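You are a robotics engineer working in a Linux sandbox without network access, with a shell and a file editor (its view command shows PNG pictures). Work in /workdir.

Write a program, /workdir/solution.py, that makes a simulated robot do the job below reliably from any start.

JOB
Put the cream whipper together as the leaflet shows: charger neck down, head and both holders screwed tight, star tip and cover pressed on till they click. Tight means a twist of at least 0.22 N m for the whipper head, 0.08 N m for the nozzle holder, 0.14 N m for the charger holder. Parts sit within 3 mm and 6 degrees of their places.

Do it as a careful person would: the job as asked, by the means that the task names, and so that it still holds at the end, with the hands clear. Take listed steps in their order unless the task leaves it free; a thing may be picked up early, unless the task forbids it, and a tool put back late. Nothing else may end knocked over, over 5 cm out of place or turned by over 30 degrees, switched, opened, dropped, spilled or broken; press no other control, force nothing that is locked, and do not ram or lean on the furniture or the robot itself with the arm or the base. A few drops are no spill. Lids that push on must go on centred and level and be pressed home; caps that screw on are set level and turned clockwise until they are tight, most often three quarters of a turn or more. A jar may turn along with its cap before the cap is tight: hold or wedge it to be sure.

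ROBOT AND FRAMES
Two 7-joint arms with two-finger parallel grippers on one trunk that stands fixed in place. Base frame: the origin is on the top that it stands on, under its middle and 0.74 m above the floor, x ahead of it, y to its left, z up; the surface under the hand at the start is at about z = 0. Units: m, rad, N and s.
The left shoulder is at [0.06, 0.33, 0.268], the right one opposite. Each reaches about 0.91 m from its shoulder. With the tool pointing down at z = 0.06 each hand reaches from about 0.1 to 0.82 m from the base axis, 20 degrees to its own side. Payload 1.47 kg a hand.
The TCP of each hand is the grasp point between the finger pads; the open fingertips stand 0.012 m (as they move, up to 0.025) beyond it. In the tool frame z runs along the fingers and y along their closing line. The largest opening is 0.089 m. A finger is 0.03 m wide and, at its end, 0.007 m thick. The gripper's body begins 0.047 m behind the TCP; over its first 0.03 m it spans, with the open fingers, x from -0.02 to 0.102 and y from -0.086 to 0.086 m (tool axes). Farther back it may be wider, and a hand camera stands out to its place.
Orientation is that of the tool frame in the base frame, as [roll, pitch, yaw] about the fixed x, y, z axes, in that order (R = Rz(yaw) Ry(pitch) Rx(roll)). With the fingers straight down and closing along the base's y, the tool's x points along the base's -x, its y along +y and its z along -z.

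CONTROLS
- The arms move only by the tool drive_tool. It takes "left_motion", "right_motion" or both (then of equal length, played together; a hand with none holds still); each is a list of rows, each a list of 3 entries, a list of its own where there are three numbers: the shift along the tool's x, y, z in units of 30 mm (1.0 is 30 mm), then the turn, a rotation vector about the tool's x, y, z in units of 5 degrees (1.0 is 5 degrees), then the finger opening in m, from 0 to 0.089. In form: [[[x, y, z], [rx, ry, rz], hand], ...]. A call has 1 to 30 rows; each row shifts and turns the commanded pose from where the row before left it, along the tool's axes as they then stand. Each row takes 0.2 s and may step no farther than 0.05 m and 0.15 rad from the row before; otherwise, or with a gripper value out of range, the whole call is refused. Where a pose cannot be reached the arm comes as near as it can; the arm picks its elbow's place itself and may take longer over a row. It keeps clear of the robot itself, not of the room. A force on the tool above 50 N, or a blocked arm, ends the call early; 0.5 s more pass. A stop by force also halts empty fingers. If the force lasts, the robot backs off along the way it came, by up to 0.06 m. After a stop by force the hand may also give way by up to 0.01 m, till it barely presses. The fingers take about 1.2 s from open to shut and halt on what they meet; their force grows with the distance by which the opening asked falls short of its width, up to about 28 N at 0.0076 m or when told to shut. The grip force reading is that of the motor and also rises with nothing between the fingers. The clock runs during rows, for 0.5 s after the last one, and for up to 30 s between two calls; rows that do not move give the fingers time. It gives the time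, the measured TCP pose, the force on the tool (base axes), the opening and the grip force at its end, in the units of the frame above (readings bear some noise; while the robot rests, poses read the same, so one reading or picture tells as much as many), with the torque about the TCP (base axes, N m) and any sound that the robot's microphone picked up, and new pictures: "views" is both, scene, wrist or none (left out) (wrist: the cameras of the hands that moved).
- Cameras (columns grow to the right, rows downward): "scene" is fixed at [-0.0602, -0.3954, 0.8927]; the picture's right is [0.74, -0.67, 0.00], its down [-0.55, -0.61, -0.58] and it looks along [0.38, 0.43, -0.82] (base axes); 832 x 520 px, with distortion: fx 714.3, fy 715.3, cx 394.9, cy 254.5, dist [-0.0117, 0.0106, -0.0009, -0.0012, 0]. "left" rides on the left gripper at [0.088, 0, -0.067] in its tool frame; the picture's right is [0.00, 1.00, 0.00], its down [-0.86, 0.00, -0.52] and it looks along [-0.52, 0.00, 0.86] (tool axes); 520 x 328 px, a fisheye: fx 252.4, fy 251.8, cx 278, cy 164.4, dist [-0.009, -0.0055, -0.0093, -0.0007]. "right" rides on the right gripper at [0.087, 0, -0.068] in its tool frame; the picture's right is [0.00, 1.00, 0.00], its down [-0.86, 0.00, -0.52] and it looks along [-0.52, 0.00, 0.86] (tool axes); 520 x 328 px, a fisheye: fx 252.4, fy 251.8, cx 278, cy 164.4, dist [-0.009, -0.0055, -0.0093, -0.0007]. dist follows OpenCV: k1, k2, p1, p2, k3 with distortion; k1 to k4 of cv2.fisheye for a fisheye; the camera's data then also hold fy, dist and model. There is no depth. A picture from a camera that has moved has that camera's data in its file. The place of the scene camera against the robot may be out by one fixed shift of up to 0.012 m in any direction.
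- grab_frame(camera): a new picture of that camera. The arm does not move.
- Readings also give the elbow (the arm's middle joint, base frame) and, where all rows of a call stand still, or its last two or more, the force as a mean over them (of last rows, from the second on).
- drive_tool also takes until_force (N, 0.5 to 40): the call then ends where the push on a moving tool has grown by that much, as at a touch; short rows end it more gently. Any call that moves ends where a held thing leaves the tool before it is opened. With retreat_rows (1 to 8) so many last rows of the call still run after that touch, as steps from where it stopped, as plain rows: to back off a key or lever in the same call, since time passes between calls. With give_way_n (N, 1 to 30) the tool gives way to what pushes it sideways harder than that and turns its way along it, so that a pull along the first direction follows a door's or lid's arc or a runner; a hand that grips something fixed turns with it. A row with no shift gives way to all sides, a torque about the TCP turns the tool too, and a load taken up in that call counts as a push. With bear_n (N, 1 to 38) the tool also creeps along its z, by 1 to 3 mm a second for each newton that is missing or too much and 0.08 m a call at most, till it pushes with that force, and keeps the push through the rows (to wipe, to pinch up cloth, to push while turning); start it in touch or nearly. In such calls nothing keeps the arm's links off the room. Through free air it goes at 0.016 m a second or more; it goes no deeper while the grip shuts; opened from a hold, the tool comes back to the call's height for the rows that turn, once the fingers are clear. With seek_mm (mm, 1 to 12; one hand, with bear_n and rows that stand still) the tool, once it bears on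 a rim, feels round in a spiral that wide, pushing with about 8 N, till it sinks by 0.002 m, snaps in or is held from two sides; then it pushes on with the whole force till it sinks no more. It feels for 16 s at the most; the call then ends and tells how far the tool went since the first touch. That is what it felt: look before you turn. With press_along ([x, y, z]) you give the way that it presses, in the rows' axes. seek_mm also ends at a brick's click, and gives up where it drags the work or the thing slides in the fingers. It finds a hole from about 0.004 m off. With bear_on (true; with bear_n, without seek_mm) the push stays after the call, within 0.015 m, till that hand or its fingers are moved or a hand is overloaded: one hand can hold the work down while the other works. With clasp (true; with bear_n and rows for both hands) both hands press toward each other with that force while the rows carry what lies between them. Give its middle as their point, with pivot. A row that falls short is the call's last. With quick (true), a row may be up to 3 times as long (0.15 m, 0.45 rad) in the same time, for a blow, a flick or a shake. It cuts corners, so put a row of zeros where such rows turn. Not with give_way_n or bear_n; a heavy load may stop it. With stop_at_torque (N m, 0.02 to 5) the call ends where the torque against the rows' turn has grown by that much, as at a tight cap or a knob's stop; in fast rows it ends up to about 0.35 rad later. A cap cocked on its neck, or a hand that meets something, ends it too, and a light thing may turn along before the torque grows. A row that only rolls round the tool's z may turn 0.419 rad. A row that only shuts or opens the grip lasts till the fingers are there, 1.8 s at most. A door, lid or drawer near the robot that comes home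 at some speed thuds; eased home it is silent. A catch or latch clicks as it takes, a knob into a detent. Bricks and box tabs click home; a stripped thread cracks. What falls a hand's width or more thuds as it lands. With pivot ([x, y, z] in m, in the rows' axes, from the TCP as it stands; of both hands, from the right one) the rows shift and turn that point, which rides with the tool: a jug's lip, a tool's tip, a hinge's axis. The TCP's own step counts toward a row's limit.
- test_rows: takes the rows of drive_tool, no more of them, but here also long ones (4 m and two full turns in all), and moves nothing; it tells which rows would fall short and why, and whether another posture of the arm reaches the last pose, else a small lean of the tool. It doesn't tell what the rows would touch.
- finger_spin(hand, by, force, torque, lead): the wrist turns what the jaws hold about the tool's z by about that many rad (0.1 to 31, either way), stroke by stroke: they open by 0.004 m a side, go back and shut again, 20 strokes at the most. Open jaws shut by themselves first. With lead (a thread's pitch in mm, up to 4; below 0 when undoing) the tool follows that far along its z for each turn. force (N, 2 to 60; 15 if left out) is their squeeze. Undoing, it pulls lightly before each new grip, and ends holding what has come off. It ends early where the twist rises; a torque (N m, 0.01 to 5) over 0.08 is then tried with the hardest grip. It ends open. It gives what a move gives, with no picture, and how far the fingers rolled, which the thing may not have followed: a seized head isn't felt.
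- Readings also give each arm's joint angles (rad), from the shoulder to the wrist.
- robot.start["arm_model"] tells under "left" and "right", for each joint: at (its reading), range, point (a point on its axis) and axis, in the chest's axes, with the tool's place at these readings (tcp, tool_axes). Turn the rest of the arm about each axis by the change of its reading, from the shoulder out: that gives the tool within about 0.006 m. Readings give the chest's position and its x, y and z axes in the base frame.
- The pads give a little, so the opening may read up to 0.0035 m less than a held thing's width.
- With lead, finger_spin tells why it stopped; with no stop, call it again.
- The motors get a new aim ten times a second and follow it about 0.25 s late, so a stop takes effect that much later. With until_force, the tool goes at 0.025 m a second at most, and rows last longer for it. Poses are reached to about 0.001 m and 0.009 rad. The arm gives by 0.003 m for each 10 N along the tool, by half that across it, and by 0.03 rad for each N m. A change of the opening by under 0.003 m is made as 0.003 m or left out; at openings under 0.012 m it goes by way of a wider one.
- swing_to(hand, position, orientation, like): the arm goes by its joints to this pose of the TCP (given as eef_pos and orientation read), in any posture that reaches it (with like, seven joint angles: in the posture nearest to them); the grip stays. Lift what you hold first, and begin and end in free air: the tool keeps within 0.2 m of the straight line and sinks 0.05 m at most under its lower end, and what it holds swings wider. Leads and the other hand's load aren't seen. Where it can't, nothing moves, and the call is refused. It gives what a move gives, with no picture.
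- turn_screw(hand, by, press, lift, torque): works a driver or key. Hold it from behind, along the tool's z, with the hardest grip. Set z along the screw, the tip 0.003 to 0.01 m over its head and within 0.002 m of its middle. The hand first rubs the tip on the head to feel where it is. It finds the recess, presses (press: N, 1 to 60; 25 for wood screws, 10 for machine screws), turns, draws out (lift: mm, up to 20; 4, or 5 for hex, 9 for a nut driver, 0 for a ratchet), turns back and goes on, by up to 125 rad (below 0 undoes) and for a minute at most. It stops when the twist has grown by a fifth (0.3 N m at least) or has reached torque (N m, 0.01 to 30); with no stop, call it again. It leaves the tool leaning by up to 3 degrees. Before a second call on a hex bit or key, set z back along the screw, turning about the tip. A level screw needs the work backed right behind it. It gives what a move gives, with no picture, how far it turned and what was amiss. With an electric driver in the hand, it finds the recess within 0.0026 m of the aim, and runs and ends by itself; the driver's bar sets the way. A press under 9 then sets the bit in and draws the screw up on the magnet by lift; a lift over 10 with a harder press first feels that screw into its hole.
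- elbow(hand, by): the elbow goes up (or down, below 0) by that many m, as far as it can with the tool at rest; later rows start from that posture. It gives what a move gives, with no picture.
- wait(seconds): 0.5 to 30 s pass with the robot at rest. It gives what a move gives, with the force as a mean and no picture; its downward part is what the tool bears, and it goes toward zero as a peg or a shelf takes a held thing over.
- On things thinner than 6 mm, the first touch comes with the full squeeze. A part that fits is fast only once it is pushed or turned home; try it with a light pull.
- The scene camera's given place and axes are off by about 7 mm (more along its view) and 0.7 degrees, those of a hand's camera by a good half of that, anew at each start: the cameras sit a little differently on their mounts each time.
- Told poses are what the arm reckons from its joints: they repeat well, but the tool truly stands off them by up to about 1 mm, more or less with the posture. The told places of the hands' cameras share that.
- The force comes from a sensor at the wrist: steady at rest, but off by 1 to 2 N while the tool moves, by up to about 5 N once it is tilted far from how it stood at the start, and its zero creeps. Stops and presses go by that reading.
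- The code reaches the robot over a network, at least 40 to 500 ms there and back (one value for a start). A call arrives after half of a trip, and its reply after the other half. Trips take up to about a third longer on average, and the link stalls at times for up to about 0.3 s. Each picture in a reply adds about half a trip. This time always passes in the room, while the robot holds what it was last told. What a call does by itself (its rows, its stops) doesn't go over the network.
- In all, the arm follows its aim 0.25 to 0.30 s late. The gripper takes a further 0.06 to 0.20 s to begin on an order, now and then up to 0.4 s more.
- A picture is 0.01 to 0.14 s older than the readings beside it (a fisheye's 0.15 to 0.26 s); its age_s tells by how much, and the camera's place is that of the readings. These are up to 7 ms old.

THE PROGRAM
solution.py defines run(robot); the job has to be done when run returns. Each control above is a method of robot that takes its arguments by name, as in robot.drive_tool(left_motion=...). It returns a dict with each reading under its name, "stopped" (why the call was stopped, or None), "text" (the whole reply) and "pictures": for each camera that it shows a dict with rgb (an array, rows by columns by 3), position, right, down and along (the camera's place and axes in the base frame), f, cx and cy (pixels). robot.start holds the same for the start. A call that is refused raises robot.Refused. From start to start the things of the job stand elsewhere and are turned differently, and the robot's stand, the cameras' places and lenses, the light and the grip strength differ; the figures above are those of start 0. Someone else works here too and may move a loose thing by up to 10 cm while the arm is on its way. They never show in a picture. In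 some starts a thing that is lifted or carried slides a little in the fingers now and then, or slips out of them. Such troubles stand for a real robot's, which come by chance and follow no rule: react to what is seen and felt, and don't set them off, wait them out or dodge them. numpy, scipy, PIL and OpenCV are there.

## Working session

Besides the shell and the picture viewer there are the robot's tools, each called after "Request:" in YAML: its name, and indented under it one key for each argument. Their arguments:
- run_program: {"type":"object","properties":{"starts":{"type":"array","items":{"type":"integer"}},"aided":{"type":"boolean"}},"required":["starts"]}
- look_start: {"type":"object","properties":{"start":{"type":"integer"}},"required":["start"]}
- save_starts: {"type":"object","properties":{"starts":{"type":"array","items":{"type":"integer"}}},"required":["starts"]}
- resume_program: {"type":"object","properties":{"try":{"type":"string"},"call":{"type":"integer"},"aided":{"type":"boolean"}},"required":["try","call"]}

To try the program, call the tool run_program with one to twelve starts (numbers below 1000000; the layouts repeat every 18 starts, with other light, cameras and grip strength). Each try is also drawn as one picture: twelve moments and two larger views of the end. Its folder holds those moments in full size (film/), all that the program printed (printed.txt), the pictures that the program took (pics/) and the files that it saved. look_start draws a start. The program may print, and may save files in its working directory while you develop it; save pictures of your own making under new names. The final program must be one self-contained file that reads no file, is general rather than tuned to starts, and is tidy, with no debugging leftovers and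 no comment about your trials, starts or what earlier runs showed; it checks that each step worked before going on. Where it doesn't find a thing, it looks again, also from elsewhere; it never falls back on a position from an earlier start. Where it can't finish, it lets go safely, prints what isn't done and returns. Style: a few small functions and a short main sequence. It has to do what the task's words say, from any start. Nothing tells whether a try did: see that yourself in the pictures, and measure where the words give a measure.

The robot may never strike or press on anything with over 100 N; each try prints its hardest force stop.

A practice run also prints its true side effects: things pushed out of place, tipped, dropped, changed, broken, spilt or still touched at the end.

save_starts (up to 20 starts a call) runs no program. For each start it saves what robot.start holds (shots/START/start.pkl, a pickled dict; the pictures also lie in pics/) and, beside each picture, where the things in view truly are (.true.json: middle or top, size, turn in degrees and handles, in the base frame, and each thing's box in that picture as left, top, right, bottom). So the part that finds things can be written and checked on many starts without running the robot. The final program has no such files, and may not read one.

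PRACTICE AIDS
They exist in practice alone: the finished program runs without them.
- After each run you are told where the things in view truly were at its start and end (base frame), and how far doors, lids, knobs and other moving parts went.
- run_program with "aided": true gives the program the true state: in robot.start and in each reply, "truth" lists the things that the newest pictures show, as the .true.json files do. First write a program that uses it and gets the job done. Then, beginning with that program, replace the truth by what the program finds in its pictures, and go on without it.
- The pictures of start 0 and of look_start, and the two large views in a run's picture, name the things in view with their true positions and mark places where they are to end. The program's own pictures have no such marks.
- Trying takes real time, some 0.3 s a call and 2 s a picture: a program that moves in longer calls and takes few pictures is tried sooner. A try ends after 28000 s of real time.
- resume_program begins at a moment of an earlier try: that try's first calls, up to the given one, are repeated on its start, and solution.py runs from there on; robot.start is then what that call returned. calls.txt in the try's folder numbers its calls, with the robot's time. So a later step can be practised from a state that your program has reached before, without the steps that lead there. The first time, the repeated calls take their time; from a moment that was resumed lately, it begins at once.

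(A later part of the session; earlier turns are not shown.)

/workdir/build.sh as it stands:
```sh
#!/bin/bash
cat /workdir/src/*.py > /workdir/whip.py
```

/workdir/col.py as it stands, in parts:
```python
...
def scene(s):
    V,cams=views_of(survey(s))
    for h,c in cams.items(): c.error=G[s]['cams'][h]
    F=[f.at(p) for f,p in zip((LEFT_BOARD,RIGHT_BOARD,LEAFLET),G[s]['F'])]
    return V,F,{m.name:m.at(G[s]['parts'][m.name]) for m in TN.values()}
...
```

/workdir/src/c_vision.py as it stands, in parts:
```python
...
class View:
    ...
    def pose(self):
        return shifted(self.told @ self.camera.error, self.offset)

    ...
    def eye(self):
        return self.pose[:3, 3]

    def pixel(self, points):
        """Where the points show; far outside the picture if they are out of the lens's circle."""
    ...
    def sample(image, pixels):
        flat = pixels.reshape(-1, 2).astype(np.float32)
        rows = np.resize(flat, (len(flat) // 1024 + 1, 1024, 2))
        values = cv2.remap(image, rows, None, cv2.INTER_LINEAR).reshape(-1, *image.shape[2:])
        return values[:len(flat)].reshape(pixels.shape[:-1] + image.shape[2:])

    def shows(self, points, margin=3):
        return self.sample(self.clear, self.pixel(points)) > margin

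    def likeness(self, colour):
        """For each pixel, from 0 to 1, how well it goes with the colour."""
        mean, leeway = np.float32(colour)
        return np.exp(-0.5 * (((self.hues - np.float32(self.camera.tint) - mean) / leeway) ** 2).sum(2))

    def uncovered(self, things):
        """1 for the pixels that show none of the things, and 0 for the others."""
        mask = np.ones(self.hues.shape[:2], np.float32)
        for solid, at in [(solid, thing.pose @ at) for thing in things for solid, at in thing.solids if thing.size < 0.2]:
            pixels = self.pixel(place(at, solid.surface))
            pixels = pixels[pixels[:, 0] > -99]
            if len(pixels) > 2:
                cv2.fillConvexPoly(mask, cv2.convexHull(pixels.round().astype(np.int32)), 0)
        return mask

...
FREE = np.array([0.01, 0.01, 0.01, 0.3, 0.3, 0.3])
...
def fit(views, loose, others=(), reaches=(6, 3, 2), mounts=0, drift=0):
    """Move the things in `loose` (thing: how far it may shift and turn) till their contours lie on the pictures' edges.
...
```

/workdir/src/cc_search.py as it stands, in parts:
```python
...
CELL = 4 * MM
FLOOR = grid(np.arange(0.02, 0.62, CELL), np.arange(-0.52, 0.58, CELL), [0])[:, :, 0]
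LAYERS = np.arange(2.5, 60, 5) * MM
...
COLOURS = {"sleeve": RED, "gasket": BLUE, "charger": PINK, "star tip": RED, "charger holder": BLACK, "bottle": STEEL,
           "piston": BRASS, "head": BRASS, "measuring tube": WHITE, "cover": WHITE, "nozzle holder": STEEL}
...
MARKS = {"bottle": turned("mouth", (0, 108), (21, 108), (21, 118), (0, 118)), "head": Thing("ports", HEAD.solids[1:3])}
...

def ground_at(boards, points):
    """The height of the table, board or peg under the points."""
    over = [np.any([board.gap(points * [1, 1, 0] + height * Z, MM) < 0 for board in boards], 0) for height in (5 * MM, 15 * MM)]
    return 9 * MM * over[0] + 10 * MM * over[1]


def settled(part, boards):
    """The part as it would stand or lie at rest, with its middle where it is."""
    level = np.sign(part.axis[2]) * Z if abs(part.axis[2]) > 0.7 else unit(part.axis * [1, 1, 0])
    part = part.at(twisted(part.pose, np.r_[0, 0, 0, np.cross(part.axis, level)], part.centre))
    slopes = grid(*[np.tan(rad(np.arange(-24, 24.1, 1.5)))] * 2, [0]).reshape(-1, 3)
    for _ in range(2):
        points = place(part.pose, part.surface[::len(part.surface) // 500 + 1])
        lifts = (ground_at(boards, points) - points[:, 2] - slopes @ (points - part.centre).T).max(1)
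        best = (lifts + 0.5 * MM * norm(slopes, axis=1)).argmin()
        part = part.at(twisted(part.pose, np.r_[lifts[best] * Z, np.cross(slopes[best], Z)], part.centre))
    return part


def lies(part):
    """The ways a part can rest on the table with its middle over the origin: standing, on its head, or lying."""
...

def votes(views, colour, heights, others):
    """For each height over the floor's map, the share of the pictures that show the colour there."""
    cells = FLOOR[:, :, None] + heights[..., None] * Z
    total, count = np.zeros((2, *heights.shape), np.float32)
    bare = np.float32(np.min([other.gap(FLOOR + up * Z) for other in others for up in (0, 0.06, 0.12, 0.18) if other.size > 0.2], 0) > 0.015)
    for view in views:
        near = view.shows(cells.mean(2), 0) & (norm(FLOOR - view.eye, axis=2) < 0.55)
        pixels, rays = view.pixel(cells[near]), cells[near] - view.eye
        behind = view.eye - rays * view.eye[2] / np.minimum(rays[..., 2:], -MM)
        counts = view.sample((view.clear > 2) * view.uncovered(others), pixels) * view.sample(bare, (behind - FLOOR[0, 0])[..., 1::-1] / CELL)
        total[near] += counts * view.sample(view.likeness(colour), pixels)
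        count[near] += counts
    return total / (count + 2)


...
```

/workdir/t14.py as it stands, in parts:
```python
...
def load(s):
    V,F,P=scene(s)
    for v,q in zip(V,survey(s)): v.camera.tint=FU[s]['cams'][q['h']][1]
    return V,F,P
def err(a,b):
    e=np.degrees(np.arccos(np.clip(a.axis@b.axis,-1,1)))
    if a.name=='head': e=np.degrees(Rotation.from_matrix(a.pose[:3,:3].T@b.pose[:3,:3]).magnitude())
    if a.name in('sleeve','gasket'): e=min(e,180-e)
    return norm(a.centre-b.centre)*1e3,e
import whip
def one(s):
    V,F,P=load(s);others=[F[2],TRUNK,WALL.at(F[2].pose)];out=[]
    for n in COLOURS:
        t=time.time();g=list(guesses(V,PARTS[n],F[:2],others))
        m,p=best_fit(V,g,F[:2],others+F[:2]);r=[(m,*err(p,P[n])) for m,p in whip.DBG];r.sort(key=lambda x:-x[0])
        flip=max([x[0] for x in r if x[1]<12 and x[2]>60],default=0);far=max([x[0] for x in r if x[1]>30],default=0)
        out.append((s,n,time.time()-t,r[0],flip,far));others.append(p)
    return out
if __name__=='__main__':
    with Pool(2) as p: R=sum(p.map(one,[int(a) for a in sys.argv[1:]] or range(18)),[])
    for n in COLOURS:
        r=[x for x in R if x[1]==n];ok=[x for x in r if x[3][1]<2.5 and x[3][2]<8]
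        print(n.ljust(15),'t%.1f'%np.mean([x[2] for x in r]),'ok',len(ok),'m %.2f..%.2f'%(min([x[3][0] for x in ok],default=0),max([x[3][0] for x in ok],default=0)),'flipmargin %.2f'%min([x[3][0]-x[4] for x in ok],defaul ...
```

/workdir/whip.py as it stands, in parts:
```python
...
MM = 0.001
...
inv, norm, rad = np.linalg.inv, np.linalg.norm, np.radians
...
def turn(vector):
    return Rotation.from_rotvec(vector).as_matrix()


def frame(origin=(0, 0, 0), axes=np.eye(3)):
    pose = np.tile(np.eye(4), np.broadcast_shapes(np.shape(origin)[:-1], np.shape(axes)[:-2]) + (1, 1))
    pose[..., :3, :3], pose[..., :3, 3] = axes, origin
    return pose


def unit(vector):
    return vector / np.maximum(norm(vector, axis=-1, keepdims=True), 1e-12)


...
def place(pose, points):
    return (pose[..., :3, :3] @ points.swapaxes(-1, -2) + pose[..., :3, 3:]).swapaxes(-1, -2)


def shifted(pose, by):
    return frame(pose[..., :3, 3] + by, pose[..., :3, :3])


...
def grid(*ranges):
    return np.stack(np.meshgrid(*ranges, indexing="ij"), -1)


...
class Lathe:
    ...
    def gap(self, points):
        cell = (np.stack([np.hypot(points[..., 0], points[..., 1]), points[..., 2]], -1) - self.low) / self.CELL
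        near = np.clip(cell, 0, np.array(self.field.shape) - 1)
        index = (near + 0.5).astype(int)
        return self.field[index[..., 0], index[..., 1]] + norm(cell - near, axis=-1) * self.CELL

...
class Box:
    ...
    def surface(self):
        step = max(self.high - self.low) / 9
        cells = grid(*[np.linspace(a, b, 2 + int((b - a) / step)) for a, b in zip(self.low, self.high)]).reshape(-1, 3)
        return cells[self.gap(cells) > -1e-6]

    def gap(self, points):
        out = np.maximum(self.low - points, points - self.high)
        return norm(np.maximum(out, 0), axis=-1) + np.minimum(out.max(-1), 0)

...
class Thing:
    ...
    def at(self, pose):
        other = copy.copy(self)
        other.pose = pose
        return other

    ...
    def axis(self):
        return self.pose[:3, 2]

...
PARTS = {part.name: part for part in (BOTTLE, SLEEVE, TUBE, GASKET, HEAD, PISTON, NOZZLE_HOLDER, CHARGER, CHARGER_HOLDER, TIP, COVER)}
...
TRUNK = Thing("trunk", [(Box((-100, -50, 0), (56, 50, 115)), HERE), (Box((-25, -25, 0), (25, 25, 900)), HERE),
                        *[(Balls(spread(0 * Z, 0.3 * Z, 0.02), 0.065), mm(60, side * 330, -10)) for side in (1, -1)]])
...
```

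View /workdir/v/a.png

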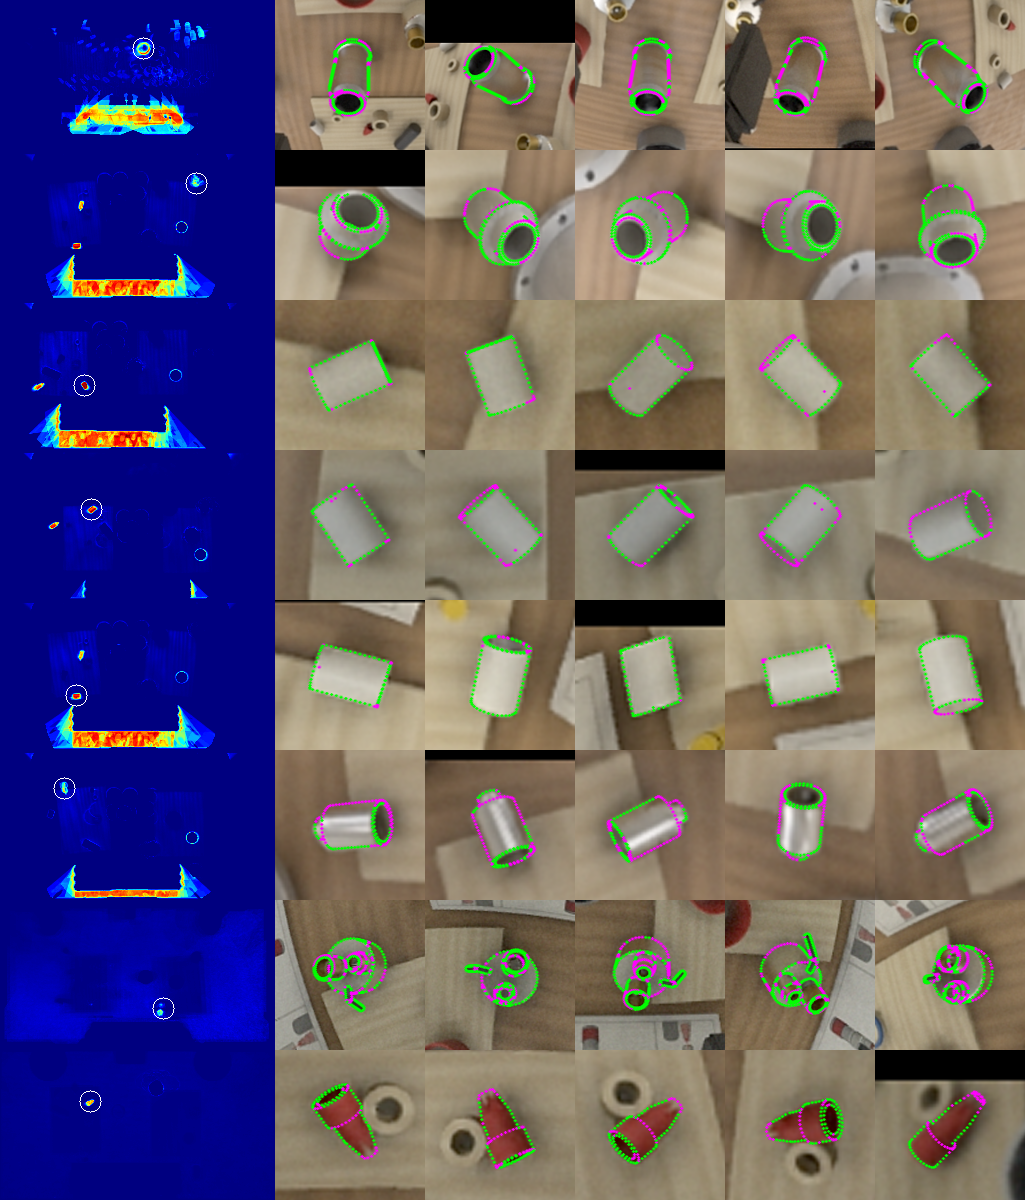

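```bash
cd /workdir; python - <<'EOF'
s=open('src/cc_search.py').read()
i=s.index('def votes(')
s=s[:i]+'''def votes(views, colour, heights, scene):
    """For each height over the floor's map, the share of the pictures that show the colour there, with bare wood behind."""
    cells = FLOOR[:, :, None] + heights[..., None] * Z
    total, count = np.zeros((2, *heights.shape), np.float32)
    for view in views:
        near = view.shows(cells.mean(2), 0) & (norm(FLOOR - view.eye, axis=2) < 0.55)
        pixels, rays = view.pixel(cells[near]), cells[near] - view.eye
        behind = view.eye - rays * view.eye[2] / np.minimum(rays[..., 2:], -MM)
        counts = (view.sample((view.clear > 2) * view.uncovered([scene.leaflet, *scene.others]), pixels)
                  * view.sample(scene.bare, (behind - FLOOR[0, 0])[..., 1::-1] / CELL))
        total[near] += counts * view.sample(view.likeness(colour), pixels)
        count[near] += counts
    return total / (count + 2)


def guesses(views, part, scene):
    """For each of the places that show most of the part's colour, the likeliest poses there."""
    mark, layers = MARKS.get(part.name, part), LAYERS + 0.08 * (part.name == "bottle")
    share = votes(views, COLOURS[part.name], np.minimum(scene.ground(FLOOR), 9 * MM)[..., None] + layers, scene) ** 1.5
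    cells, scores, ways = grid(*[np.arange(-16, 17) * CELL] * 2, layers), [], lies(part)
    for way in ways:
        gaps = mark.at(way.pose).gap(cells)
        inside, around = gaps < 1.5 * MM, (5 * MM < gaps) & (gaps < 12 * MM)
        kernel = np.float32(inside / inside.sum() - around / around.sum())
        scores.append(sum(cv2.filter2D(share[..., k], -1, kernel[..., k]) for k in range(len(layers)) if kernel[..., k].any()))
    scores = np.array(scores) * scene.bare
    least, standing = 0.3 * scores.max(), sum(way.axis[2] > 0.9 for way in ways)
    while scores.max() > least:
        near = norm(FLOOR - FLOOR.reshape(-1, 3)[scores.max(0).argmax()], axis=2) < 0.6 * mark.size
        best, spots = scores[:, near].max(1), FLOOR[near][scores[:, near].argmax(1)]
        yield [part.at(shifted(ways[k].pose, spots[k])) for k in dict.fromkeys([*np.argsort(-best)[:3], best[:standing].argmax()])]
        scores[:, ndimage.binary_dilation(near, iterations=4)] = 0


def nearest_views(views, thing, count=6):
    views = [view for view in views if view.shows(thing.centre, 8)]
    return sorted(views, key=lambda view: norm(view.eye - thing.centre))[:count]


def mouth_darkness(views, part):
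    """How much darker the part's lower end shows than its upper one; an end that is not seen counts as a shaded wall."""
    points, shades = place(part.pose, part.surface), []
    wall = np.percentile([view.sample(view.hues, view.pixel(points))[:, 2] for view in views], 85) - 0.35
    for end, out in zip(place(part.pose, np.outer([0, part.solids[0][0].height], Z)), (-part.axis, part.axis)):
        seen = [view.sample(view.hues, view.pixel(end))[2] for view in views if unit(view.eye - end) @ out > 0.3 and view.shows(end)]
        shades.append(np.median(seen) if seen else wall)
    return shades[1] - shades[0]


def refined(views, part, scene):
    """How well the part matches the pictures once it is fitted to their edges, at rest if that goes with them, and the part so."""
    part = settled(part, scene)
    views, things = nearest_views(views, part), scene.boards + scene.others
    if not views:
        return 0, part
    free = fit(views, {part: FREE * [1, 1, 0.3, 0.4, 0.4, 1]}, things, reaches=(5, 3))[0] - 0.06, part
    part = settled(part, scene)
    resting = fit(views, {part: FREE * [0.3, 0.3, 0.05, 0.1, 0.1, 0.5]}, things, reaches=(2,))[0], part
    score, part = best_of([free, resting])
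    if part.name in ("cover", "charger holder"):
        score += 0.15 * np.clip(mouth_darkness(views, part), -0.4, 0.4)
    return score + 0.05 * (part.name == "piston") * part.axis[2], part


def best_of(results):
    return max(results, key=lambda result: result[0], default=(0, None))


def turned_round(part):
    """Poses that are easily taken for the part's: end for end, or the head with its ports swapped."""
    middle, half = part.middle[2] * Z, turn(np.pi * (Y if len(part.solids) == 1 else Z))
    shifts = {"bottle": [], "sleeve": [], "gasket": [], "nozzle holder": [-8], "charger": [0, -8]}.get(part.name, [0])
    return [part.at(part.pose @ frame(middle + along * MM * Z, half) @ frame(-middle)) for along in shifts]


def best_fit(views, poses, scene):
    """The best match, and the part in that pose, starting from the poses, from beside them and from the best one turned round."""
    best = best_of([refined(views, part, scene) for part in poses])
    for part in (poses[0], best[1]):
        if best[0] < 0.55:
            best = best_of([best, *[refined(views, part.at(shifted(part.pose, 6 * MM * side)), scene) for side in (X, Y, -X, -Y)]])
    return best_of([best, *[refined(views, part, scene) for part in turned_round(best[1])]])


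def search(views, part, scene):
    """The best match of the part anywhere in the pictures, and the part in that pose."""
    best = 0, None
    for poses in itertools.islice(guesses(views, part, scene), 4):
        if best[0] < 0.48:
            best = best_of([best, best_fit(views, poses, scene)])
    return best
'''
i=s.index('def ground_at(');j=s.index('def settled')
s=s[:i]+'''class Scene:
    """What a search can count on: the boards, the leaflet, and the other things whose places are known."""

    def __init__(self, furniture, others):
        self.boards, self.leaflet, self.others = furniture[:2], furniture[2], list(others)
        ahead, aside, _ = place(inv(self.leaflet.pose), FLOOR).transpose(2, 0, 1)
        self.bare = np.float32(((ahead < 0) | (np.abs(aside) > 0.215) & (ahead < 0.19)) & (TRUNK.gap(FLOOR) > 0.01))

    def ground(self, points):
        """The height of the table, board or peg under the points."""
        over = [np.any([board.gap(points * [1, 1, 0] + up * Z, MM) < 0 for board in self.boards], 0) for up in (5 * MM, 15 * MM)]
        return 9 * MM * over[0] + 10 * MM * over[1]


'''+s[j:]
s=s.replace("def settled(part, boards)","def settled(part, scene)").replace('''        points = place(part.pose, part.surface[::len(part.surface) // 500 + 1])
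        lifts = (ground_at(boards, points) - points[:, 2] - slopes @ (points - part.centre).T).max(1)
''','''        points, middle = place(part.pose, part.surface[::len(part.surface) // 500 + 1]), place(part.pose, part.middle[None] * Z)[0]
        lifts = (scene.ground(points) - points[:, 2] - slopes @ (points - middle).T).max(1)
''').replace("np.cross(slopes[best], Z)], part.centre))","np.cross(slopes[best], Z)], middle))")
open('src/cc_search.py','w').write(s)
s=open('t14.py').read()
s=s[:s.index('import whip')]+'''def one(s):
    V,F,P=load(s);sc=Scene(F,[]);out=[]
    for n in COLOURS:
        t=time.time();m,p=search(V,PARTS[n],sc);p=p or PARTS[n]
        out.append((s,n,time.time()-t,(m,*err(p,P[n])),p.pose));sc.others.append(p)
    return out
if __name__=='__main__':
    with Pool(2) as p: R=sum(p.map(one,[int(a) for a in sys.argv[1:]] or range(18),1),[])
    pickle.dump(R,open('found.pkl','wb'))
    for n in COLOURS:
        r=[x[:4] for x in R if x[1]==n];ok=[x for x in r if x[3][1]<2.5 and x[3][2]<8]
        print(n.ljust(15),'t%.1f'%np.mean([x[2] for x in r]),'ok',len(ok),'m %.2f..%.2f'%(min([x[3][0] for x in ok],default=0),max([x[3][0] for x in ok],default=0)),' '.join('[%d m%.2f %.0fmm %.0f°]'%(x[0],*x[3]) for x in r if x not in ok))
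'''
open('t14.py','w').write(s)
EOF
sed -i 's/ for solid, at in thing.solids if thing.size < 0.2\]:/ for solid, at in thing.solids]:/' src/c_vision.py
./build.sh; time OMP_NUM_THREADS=1 python t14.py
```

```text
sleeve          t1.6 ok 18 m 0.59..0.76 
gasket          t1.5 ok 18 m 0.55..0.61 
charger         t1.6 ok 18 m 0.44..0.73 
star tip        t2.0 ok 17 m 0.36..0.54 [5 m0.49 4mm 5°]
charger holder  t1.5 ok 18 m 0.60..0.86 
bottle          t0.9 ok 18 m 0.50..0.60 
piston          t1.1 ok 18 m 0.51..0.68 
head            t9.9 ok 17 m 0.40..0.52 [8 m0.32 2mm 9°]
measuring tube  t2.5 ok 18 m 0.49..0.63 
cover           t1.7 ok 7 m 0.58..0.76 [0 m0.30 5mm 90°] [3 m0.41 6mm 92°] [4 m0.31 6mm 94°] [6 m0.53 0mm 179°] [7 m0.34 165mm 9°] [8 m0.58 1mm 179°] [9 m0.57 0mm 179°] [10 m0.66 1mm 180°] [12 m0.60 1mm 176°] [13 m0.55 1mm 178°] [17 m0.62 1mm 178°]
nozzle holder   t2.2 ok 12 m 0.33..0.47 [0 m0.29 87mm 101°] [1 m0.21 18mm 119°] [3 m0.36 181mm 91°] [7 m0.30 156mm 175°] [15 m0.20 11mm 89°] [16 m0.20 8mm 105°]
real	4m1.555s
user	7m54.757s
sys	0m1.226s
```

```bash
cd /workdir; ls; wc -l src/*.py; cat build.sh; cat src/a_geometry.py src/b_shapes.py
```

```text
D.pkl
D2.pkl
__pycache__
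build.sh
cal0.py
cam0.pkl
col.pkl
col.py
data.py
dev.py
ex1.py
ex2.py
exp.py
fake.py
found.pkl
furn.pkl
geo.py
gt.pkl
gt.py
gt0.pkl
kin.py
lg.sh
lib0.py
o1.txt
o2.txt
pics
prof.json
prof.py
rec.py
runs
shots
solution.py
src
start0
survey_exp.py
t1.py
t10.py
t11.py
t12.py
t13.py
t14.py
t15.py
t2.py
t3.py
t4.py
t5.py
t6.py
t7.py
t8.py
t9.py
v
whip.py
xcell.py
  207 src/a_geometry.py
   71 src/b_shapes.py
  185 src/c_vision.py
  183 src/cc_search.py
  208 src/d_arms.py
  141 src/f_handling.py
  995 total
#!/bin/bash
cat /workdir/src/*.py > /workdir/whip.py
import copy
import functools
import itertools

import cv2
import numpy as np
from scipy import ndimage
from scipy.sparse import csgraph
from scipy.spatial.transform import Rotation

MM = 0.001
X, Y, Z = np.eye(3)
inv, norm, rad = np.linalg.inv, np.linalg.norm, np.radians
RNG = np.random.default_rng(0)


class Trouble(Exception):
    """A step did not go as planned."""


# ---------------------------------------------------------------- geometry

def turn(vector):
    return Rotation.from_rotvec(vector).as_matrix()


def frame(origin=(0, 0, 0), axes=np.eye(3)):
    pose = np.tile(np.eye(4), np.broadcast_shapes(np.shape(origin)[:-1], np.shape(axes)[:-2]) + (1, 1))
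    pose[..., :3, :3], pose[..., :3, 3] = axes, origin
    return pose


def unit(vector):
    return vector / np.maximum(norm(vector, axis=-1, keepdims=True), 1e-12)


def axes_from(z, x):
    """Axes with the given z, and with x as near to the given x as can be."""
    z = unit(np.asarray(z, float))
    y = unit(np.cross(z, x))
    return np.array([np.cross(y, z), y, z]).T


def heading(angle):
    return np.stack([np.cos(angle), np.sin(angle), 0 * angle], -1)


def place(pose, points):
    return (pose[..., :3, :3] @ points.swapaxes(-1, -2) + pose[..., :3, 3:]).swapaxes(-1, -2)


def shifted(pose, by):
    return frame(pose[..., :3, 3] + by, pose[..., :3, :3])


def twisted(pose, twist, about=None):
    """The pose shifted by twist[:3] and turned by twist[3:] about a point."""
    about = pose[:3, 3] if about is None else about
    return frame(about + twist[:3], turn(twist[3:])) @ frame(-about) @ pose


def grid(*ranges):
    return np.stack(np.meshgrid(*ranges, indexing="ij"), -1)


def spread(a, b, step):
    """Evenly spaced points between a and b."""
    count = max(1, round(norm(b - a) / step))
    return a + (b - a) * (np.arange(count)[:, None] + 0.5) / count


class Lathe:
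    """A turned solid. Its outline is (radius, height) in mm, counterclockwise."""
    CELL, MARGIN = 0.2 * MM, 4 * MM

    def __init__(self, *outline):
        self.outline = np.array(outline, float) * MM
        self.sides = [(a, b) for a, b in zip(self.outline, np.roll(self.outline, -1, 0)) if a[0] + b[0] > 0]
        self.radius, self.height = self.outline.max(0)
        self.low = np.array([0, self.outline[:, 1].min() - self.MARGIN])
        cells = grid(*[np.arange(a, b + self.MARGIN, self.CELL) for a, b in zip(self.low, self.outline.max(0))])
        gap, inside = np.inf, False
        for a, b in self.sides:
            along = np.clip((cells - a) @ (b - a) / ((b - a) @ (b - a)), 0, 1)[..., None]
            gap = np.minimum(gap, norm(cells - a - along * (b - a), axis=-1))
            if a[1] != b[1]:
                wall = np.interp(cells[..., 1], *np.array(sorted([a[::-1].tolist(), b[::-1].tolist()])).T)
                inside ^= ((a[1] > cells[..., 1]) != (b[1] > cells[..., 1])) & (cells[..., 0] < wall)
        self.field = np.where(inside, -gap, gap)
        self.surface = np.vstack([self.ring(r, z, 4 * MM) for a, b in self.sides for r, z in spread(a, b, 4 * MM)])

    @staticmethod
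    def ring(radius, height, step):
        count = int(np.clip(2 * np.pi * radius / step, 8, 48))
        return heading(np.arange(count) * 2 * np.pi / count) * radius + height * Z

    def gap(self, points):
        cell = (np.stack([np.hypot(points[..., 0], points[..., 1]), points[..., 2]], -1) - self.low) / self.CELL
        near = np.clip(cell, 0, np.array(self.field.shape) - 1)
        index = (near + 0.5).astype(int)
        return self.field[index[..., 0], index[..., 1]] + norm(cell - near, axis=-1) * self.CELL

    def contour(self, eye, step=2 * MM):
        """Points and tangents of the rims and the outline as seen from eye."""
        normals = [unit(np.array([b[1] - a[1], a[0] - b[0]])) for a, b in self.sides]
        reach, bearing = np.hypot(*eye[:2]), np.arctan2(eye[1], eye[0])
        points, tangents = [], []
        for k, ((a, b), normal) in enumerate(zip(self.sides, normals)):
            level = normal @ (a - [0, eye[2]])
            if abs(level) < abs(normal[0]) * reach and normal @ [1, 0] > 0:
                for out in heading(bearing + np.array([1, -1]) * np.arccos(level / (normal[0] * reach))):
                    line = spread(a, b, step) @ [out, Z]
                    points.append(line)
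                    tangents.append(np.tile(unit((b - a) @ [out, Z]), (len(line), 1)))
            before = normals[k - 1]
            if a[0] > 0 and before[0] * normal[1] > before[1] * normal[0]:
                rim = self.ring(*a, step)
                sight = np.c_[rim[:, :2] @ eye[:2] / a[0] - a[0], np.full(len(rim), eye[2] - a[1])]
                faces = (sight @ before > 0).astype(int) + (sight @ normal > 0)
                rim = rim[(faces == 1) | (faces == 2) & (before @ normal < 0.5)]
                points.append(rim)
                tangents.append(unit(np.cross(Z, rim)))
        return np.vstack(points), np.vstack(tangents)


class Box:
    """A block between two corners, in mm."""

    def __init__(self, low, high):
        self.low, self.high = np.array(low) * MM, np.array(high) * MM

    @property
    def surface(self):
        step = max(self.high - self.low) / 9
        cells = grid(*[np.linspace(a, b, 2 + int((b - a) / step)) for a, b in zip(self.low, self.high)]).reshape(-1, 3)
        return cells[self.gap(cells) > -1e-6]

    def gap(self, points):
        out = np.maximum(self.low - points, points - self.high)
        return norm(np.maximum(out, 0), axis=-1) + np.minimum(out.max(-1), 0)

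    def contour(self, eye, step=8 * MM):
        """Points and tangents of those edges of the top face that stand against the background."""
        corners = np.array([self.low, self.high])[[[0, 0, 1], [1, 0, 1], [1, 1, 1], [0, 1, 1]], range(3)]
        points, tangents = [np.zeros((0, 3))], [np.zeros((0, 3))]
        for a, b in zip(corners, np.roll(corners, -1, 0)):
            if np.cross(b - a, Z) @ (eye - a) < 0 < eye[2] - a[2]:
                points.append(spread(a, b, step))
                tangents.append(np.tile(unit(b - a), (len(points[-1]), 1)))
        return np.vstack(points), np.vstack(tangents)


class Balls:
    """A chain of spheres."""

    def __init__(self, centres, radius):
        self.centres, self.radius = centres, radius
        self.surface = np.vstack([centres + radius * side for side in (X, Y, Z, -X, -Y, -Z)])

    def gap(self, points):
        return norm(points[..., None, :] - self.centres, axis=-1).min(-1) - self.radius


class Thing:
    """Solids, each with its own frame, that move as one."""

    def __init__(self, name, solids, pose=np.eye(4)):
        self.name, self.solids, self.pose = name, solids, pose
        self.surface = np.vstack([place(at, solid.surface) for solid, at in solids])
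        self.corners = [place(at, grid(*zip(solid.surface.min(0) - 2 * MM, solid.surface.max(0) + 2 * MM)).reshape(-1, 3))
                        for solid, at in solids]
        self.middle = (self.surface.min(0) + self.surface.max(0)) / 2
        self.size = norm(self.surface - self.middle, axis=1).max() + 3 * MM

    def at(self, pose):
        other = copy.copy(self)
        other.pose = pose
        return other

    @property
    def centre(self):
        return self.pose[:3, :3] @ self.middle + self.pose[:3, 3]

    @property
    def axis(self):
        return self.pose[:3, 2]

    def gap(self, points, within=0.03):
        """How far the points lie from the thing; far ones count as `within`."""
        flat = points.reshape(-1, 3).T
        gaps = np.full(flat.shape[1], float(within))
        for (solid, at), corners in zip(self.solids, self.corners):
            box, near = place(self.pose, corners), np.ones(len(gaps), bool)
            for values, low, high in zip(flat, box.min(0) - within, box.max(0) + within):
                near &= (low < values) & (values < high)
            if near.any():
                gaps[near] = np.minimum(gaps[near], solid.gap(place(inv(self.pose @ at), flat.T[near])))
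        return gaps.reshape(points.shape[:-1])

    def contour(self, eye):
        points, tangents = [], []
        for solid, at in self.solids:
            pose = self.pose @ at
            p, t = solid.contour((eye - pose[:3, 3]) @ pose[:3, :3])
            points.append(place(pose, p))
            tangents.append(t @ pose[:3, :3].T)
        return np.vstack(points), np.vstack(tangents)


# ---------------------------------------------------------------- the things of the job, in mm

HERE = np.eye(4)


def mm(x=0, y=0, z=0, axes=np.eye(3)):
    return frame(np.array([x, y, z]) * MM, axes)


def rod(a, b, radius):
    a, b = np.array(a, float), np.array(b, float)
    length = norm(b - a)
    return Lathe((0, 0), (radius, 0), (radius, length), (0, length)), mm(*a, axes_from(b - a, X))


def pipe(inner, outer, low, high):
    return Lathe((inner, low), (outer, low), (outer, high), (inner, high))


def turned(name, *outline):
    return Thing(name, [(Lathe(*outline), HERE)])


NOZZLE_PORT, CHARGER_PORT = -17.6, 14.3
BOTTLE = turned("bottle", (0, 0), (29.3, 0), (29.3, 10), (26, 10), (26, 93.5), (21.2, 106), (21.2, 118), (18.2, 118),
                (18.2, 4), (0, 4))
SLEEVE = turned("sleeve", (27.3, 0), (29.5, 0), (29.5, 45), (27.3, 45))
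TUBE = turned("measuring tube", (12.3, 0), (15, 0), (17, 4), (17, 35.4), (21.2, 35.4), (21.2, 37.4), (14.6, 37.4),
              (14.6, 49.4), (12.3, 49.4))
GASKET = turned("gasket", (16.3, 0), (21.4, 0), (21.4, 5), (16.3, 5))
HEAD = Thing("head", [(Lathe((23, 0), (28.7, 0), (28.7, 32.3), (0, 32.3), (0, 29), (23, 29)), HERE),
                      (Lathe((6.1, 32), (10.2, 32), (10.2, 47.4), (8, 47.4), (8, 55.4), (6.1, 55.4)), mm(NOZZLE_PORT)),
                      (pipe(10.1, 11.9, 32, 57.4), mm(CHARGER_PORT)),
                      rod((0, 21, 36.4), (0, 34.7, 35.3), 3), rod((0, 34.7, 35.3), (0, 46.3, 8.1), 3)])
PISTON = turned("piston", (0, 0), (4.5, 0), (4.5, 26.5), (4.8, 27.5), (4.8, 38), (0, 38))
NOZZLE_HOLDER = turned("nozzle holder", (9.5, 0), (11.2, 0), (11.2, 30), (5.6, 30), (5.6, 38), (0, 38), (0, 26), (9.5, 26))
CHARGER = turned("charger", (0, 0), (3.6, 0), (3.6, 8), (8.8, 17.7), (8.8, 58.8), (7.7, 61.6), (4.1, 64.6), (0, 65))
CHARGER_HOLDER = turned("charger holder", (13.4, 0), (14.9, 0), (14.9, 66.2), (11.4, 70), (0, 70), (0, 66), (13.4, 64))
TIP = turned("star tip", (7, 0), (9.6, 0), (9.6, 12), (7.4, 12), (7, 23.7), (3.8, 36), (2.8, 36), (5.5, 23.7), (5.5, 12), (7, 12))
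COVER = turned("cover", (9.2, 0), (10.2, 0), (10.2, 29), (0, 29), (0, 27.5), (9.2, 27.5))
PARTS = {part.name: part for part in (BOTTLE, SLEEVE, TUBE, GASKET, HEAD, PISTON, NOZZLE_HOLDER, CHARGER, CHARGER_HOLDER, TIP, COVER)}

BOARD = (Box((-135, -100, 0), (135, 100, 9)), HERE)
LEFT_BOARD = Thing("left board", [BOARD, (Lathe((0, 9), (18.3, 9), (18.3, 19), (15, 19), (15, 23.5), (0, 23.5)), mm(55, 50))])
RIGHT_BOARD = Thing("right board", [BOARD, (pipe(10.3, 15.8, 9, 37.5), mm(0, 55)), (pipe(6.8, 11.2, 9, 24.5), mm(-78, 55))])
LEAFLET = Thing("leaflet", [(Box((0, -210, -4), (300, 210, 0)), mm(0, 0, 5.5, turn(-rad(60) * Y)))])
WALL = Thing("wall and shelf", [(Box((205, -900, 0), (400, 900, 900)), HERE), (Box((60, 0, 550), (220, 700, 900)), HERE),
                                (Box((-80, 0, 660), (220, 700, 900)), HERE)])
TABLE = Thing("table", [(Box((-900, -900, -100), (900, 900, 0)), HERE)])
TRUNK = Thing("trunk", [(Box((-100, -50, 0), (56, 50, 115)), HERE), (Box((-25, -25, 0), (25, 25, 900)), HERE),
                        *[(Balls(spread(0 * Z, 0.3 * Z, 0.02), 0.065), mm(60, side * 330, -10)) for side in (1, -1)]])


def fingertip(opening):
    """How far the fingertips stand beyond the TCP, in m."""
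    return np.sqrt(0.055 ** 2 - (opening / 2 - 0.009) ** 2) - 0.030


@functools.cache
def gripper(opening):
    half, tip = opening / 2, fingertip(opening * MM) / MM
    finger = [(Box((-15, half, tip - 40), (15, half + 7, tip)), HERE),
              (Box((-12, half + 7, tip - 40), (12, half + 13, tip - 10)), HERE),
              (Box((-8, -9, 0), (8, 6, 47)), mm(0, half + 9, tip - 41, axes_from([0, 1, -1.05], X))),
              (Box((-13, -7, 0), (13, 7, 55)), mm(0, half + 8, tip - 41, axes_from([0, 12 - half, -tip - 30], X)))]
    body = [Box((-28, -53, -100), (28, 53, -45)), Box((-36, -50, -150), (36, 50, -100)),
            Box((-58, -18, -120), (-28, 18, -78)), Box((70, -14, -100), (108, 14, -68)), Box((36, -6, -125), (70, 6, -85))]
    mirror = frame(axes=turn(np.pi * Z))
    return Thing("hand", finger + [(box, mirror @ at) for box, at in finger] + [(box, HERE) for box in body])
```

```bash
cd /workdir; cat src/c_vision.py
```

```text
# ---------------------------------------------------------------- pictures

def told_pose(picture):
    axes = np.array([picture[key] for key in ("right", "down", "along")]).T
    return frame(picture["position"], Rotation.from_matrix(axes).as_matrix())


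class Camera:
    """A hand camera: its place on the tool as told, and by how much that turns out to be off."""

    def __init__(self, picture, tool):
        self.told, self.error, self.tint = inv(tool) @ told_pose(picture), HERE, np.zeros(3)

    @property
    def mount(self):
        return self.told @ self.error


class View:
    """One picture of a hand camera."""

    def __init__(self, picture, camera, hand):
        self.lens, self.camera, self.hand = picture, camera, hand
        self.told, self.offset = told_pose(picture), np.zeros(3)
        rgb = cv2.GaussianBlur(picture["rgb"].astype(np.float32), (0, 0), 0.7)
        tone = rgb @ np.float32([[0.5, 1.4, 0.6], [0.5, -1.4, 0.6], [0.3, 0, -1.2]])
        level = cv2.GaussianBlur(rgb.mean(2), (0, 0), 5)[..., None] + 20
        self.slopes = [cv2.Sobel(tone, -1, 1 - k, k, scale=1 / 8) / level for k in (0, 1)]
        self.hues = np.log(rgb + 6) @ np.float32([[1, 0, 1 / 3], [-1, -1, 1 / 3], [0, 1, 1 / 3]])

    @property
    def pose(self):
        return shifted(self.told @ self.camera.error, self.offset)

    @property
    def eye(self):
        return self.pose[:3, 3]

    def pixel(self, points):
        """Where the points show; far outside the picture if they are out of the lens's circle."""
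        pose, lens = self.pose, self.lens
        local = (points - pose[:3, 3]) @ pose[:3, :3]
        aside = np.hypot(local[..., 0], local[..., 1])
        angle = np.arctan2(aside, local[..., 2])
        scale = angle * np.polyval([*lens["dist"][::-1], 1], angle ** 2) / np.maximum(aside, 1e-9)
        pixels = local[..., :2] * scale[..., None] * [lens["f"], lens["fy"]] + [lens["cx"], lens["cy"]]
        return np.where(angle[..., None] < 1.03, pixels, -99)

    def clear(self):
        """The pixels that the camera's own hand does not cover."""
        mask = np.zeros(self.hues.shape[:2], np.uint8)
        for box, at in self.hand.solids[:8]:
            pixels = self.pixel(place(self.hand.pose @ at, box.surface))
            pixels = pixels[pixels[:, 0] > -99]
            if len(pixels) > 2:
                cv2.fillConvexPoly(mask, cv2.convexHull(pixels.round().astype(np.int32)), 1)
        mask[0] = mask[-16:] = mask[:, [0, -1]] = 1
        return cv2.distanceTransform(1 - mask, cv2.DIST_L2, 3)

    @staticmethod
    def sample(image, pixels):
        flat = pixels.reshape(-1, 2).astype(np.float32)
        rows = np.resize(flat, (len(flat) // 1024 + 1, 1024, 2))
        values = cv2.remap(image, rows, None, cv2.INTER_LINEAR).reshape(-1, *image.shape[2:])
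        return values[:len(flat)].reshape(pixels.shape[:-1] + image.shape[2:])

    def shows(self, points, margin=3):
        return self.sample(self.clear, self.pixel(points)) > margin

    def likeness(self, colour):
        """For each pixel, from 0 to 1, how well it goes with the colour."""
        mean, leeway = np.float32(colour)
        return np.exp(-0.5 * (((self.hues - np.float32(self.camera.tint) - mean) / leeway) ** 2).sum(2))

    def uncovered(self, things):
        """1 for the pixels that show none of the things, and 0 for the others."""
        mask = np.ones(self.hues.shape[:2], np.float32)
        for solid, at in [(solid, thing.pose @ at) for thing in things for solid, at in thing.solids]:
            pixels = self.pixel(place(at, solid.surface))
            pixels = pixels[pixels[:, 0] > -99]
            if len(pixels) > 2:
                cv2.fillConvexPoly(mask, cv2.convexHull(pixels.round().astype(np.int32)), 0)
        return mask

    def hidden(self, points, things):
        """Which of the points lie behind one of the things."""
        towards, hidden = unit(self.eye - points), np.zeros(len(points), bool)
        for thing in things:
            along = ((thing.centre - points) * towards).sum(1)
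            near = (norm(points + along[:, None] * towards - thing.centre, axis=1) < thing.size) & ~hidden
            if near.any():
                steps = np.linspace(0, 1, 40) ** 1.6
                first = np.maximum(along[near] - thing.size, 0.7 * MM)
                last = np.clip(along[near] + thing.size, 0.7 * MM, norm(self.eye - points[near], axis=1) - 0.02)
                path = (first[:, None] + (last - first)[:, None] * steps)[..., None] * towards[near, None]
                hidden[near] = thing.gap(points[near, None] + path, 0).min(1) < -0.15 * MM
        return hidden


class Edges:
    """The edges that a view shows across a thing's expected contour, up to `reach` pixels from it."""

    def __init__(self, view, thing, others, reach, margin=3):
        self.view, self.thing = view, thing
        points, tangents = thing.contour(view.eye)
        keep = view.shows(points, margin)
        keep[keep] = ~view.hidden(points[keep], [thing, *others])
        self.points, tangents = points[keep], tangents[keep]
        self.pixels = view.pixel(self.points)
        rate = (view.pixel(self.points[:, None] + 1e-5 * np.eye(3)) - self.pixels[:, None]) / 1e-5
        along = unit(np.einsum("nk,nkp->np", tangents, rate))
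        self.across = along @ [[0, 1], [-1, 0]]
        self.rate = np.einsum("nkp,np->nk", rate, self.across)
        steps = np.arange(-reach - 1, reach + 1.1, 0.5)
        spots = (self.pixels[:, None, None] + steps[:, None, None] * self.across[:, None, None]
                 + np.array([[-1.2], [0], [1.2]]) * along[:, None, None])
        slope = np.stack([view.sample(image, spots).mean(2) for image in view.slopes], -1)
        strength = norm(np.einsum("nscp,np->nsc", slope, self.across), axis=-1)
        aslant = norm(np.einsum("nscp,np->nsc", slope, along), axis=-1)
        before, here, after = strength[:, :-2], strength[:, 1:-1], strength[:, 2:]
        peak = (here > before) & (here >= after)
        self.offsets = steps[1:-1] + peak * 0.25 * (after - before) / np.maximum(2 * here - before - after, 1e-9)
        clean = np.maximum(here - 1.5 * aslant[:, 1:-1], 0) ** 2
        self.weights = peak * clean / (clean + 0.035 ** 2)

    def nearest(self, expected, width):
        """For each point, where its edge lies and how far that can be trusted."""
        share = self.weights * np.exp(-0.5 * ((self.offsets - expected[:, None]) / width) ** 2)
        total = share.sum(1)
        return (share * self.offsets).sum(1) / np.maximum(total, 1e-9), total / (total + 0.3)

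    def match(self):
        return (self.weights * np.exp(-0.5 * (self.offsets / 0.8) ** 2)).max(1, initial=0)


FREE = np.array([0.01, 0.01, 0.01, 0.3, 0.3, 0.3])
LEVEL = np.array([0.01, 0.01, 0, 0, 0, 0.3])


def fit(views, loose, others=(), reaches=(6, 3, 2), mounts=0, drift=0):
    """Move the things in `loose` (thing: how far it may shift and turn) till their contours lie on the pictures' edges.

    With `mounts` the cameras may also move on their tools, and with `drift` each picture's place may shift by that much.
    Returns how well each thing matches, from 0 to 1.
    """
    things, cameras = list(loose), list(dict.fromkeys(view.camera for view in views))
    slack = np.concatenate([*loose.values(), np.tile(mounts * np.array([4 * MM] * 3 + [0.01] * 3), len(cameras)),
                            np.tile([drift] * 3 + [0] * 3, len(views))])
    moved = np.zeros(len(slack))
    for reach in reaches:
        found = [Edges(view, thing, [other for other in (*things, *others) if other is not thing], reach, reach + 1)
                 for thing in things for view in views]
        blocks = []
        for edges in found:
            block = np.zeros((len(edges.points), len(slack) // 6, 6))
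            pose, rate = edges.view.pose, edges.rate
            block[:, things.index(edges.thing)] = np.c_[rate, np.cross(edges.points - edges.thing.centre, rate)]
            block[:, len(things) + cameras.index(edges.view.camera)] = -np.c_[
                rate @ pose[:3, :3], np.cross(edges.points - pose[:3, 3], rate) @ pose[:3, :3]]
            block[:, len(things) + len(cameras) + views.index(edges.view), :3] = -rate
            blocks.append(block.reshape(-1, len(slack))[:, slack > 0] * slack[slack > 0])
        rates, step = np.vstack(blocks), np.zeros((slack > 0).sum())
        for width in np.geomspace(reach * 0.6, max(0.6, reach * 0.2), 8):
            seen, trust = map(np.concatenate, zip(*[e.nearest(b @ step, width) for e, b in zip(found, blocks)]))
            weighed = rates.T * trust / (3 * width ** 2)
            step = np.linalg.solve(weighed @ rates + np.eye(len(step)), weighed @ seen - moved[slack > 0])
        change = np.zeros(len(slack))
        change[slack > 0] = step
        moved += change
        twists = iter((change * slack).reshape(-1, 6))
        for thing, twist in zip(things, twists):
            thing.pose = twisted(thing.pose, twist, thing.centre)
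        for camera, twist in zip(cameras, twists):
            camera.error = camera.error @ frame(twist[:3], turn(twist[3:]))
        for view, twist in zip(views, twists):
            view.offset = view.offset + twist[:3]
    return [match(views, thing, [other for other in (*things, *others) if other is not thing]) for thing in things]


def match(views, thing, others=()):
    values = np.concatenate([Edges(view, thing, others, 2).match() for view in views])
    return values.sum() / (len(values) + 10)
```

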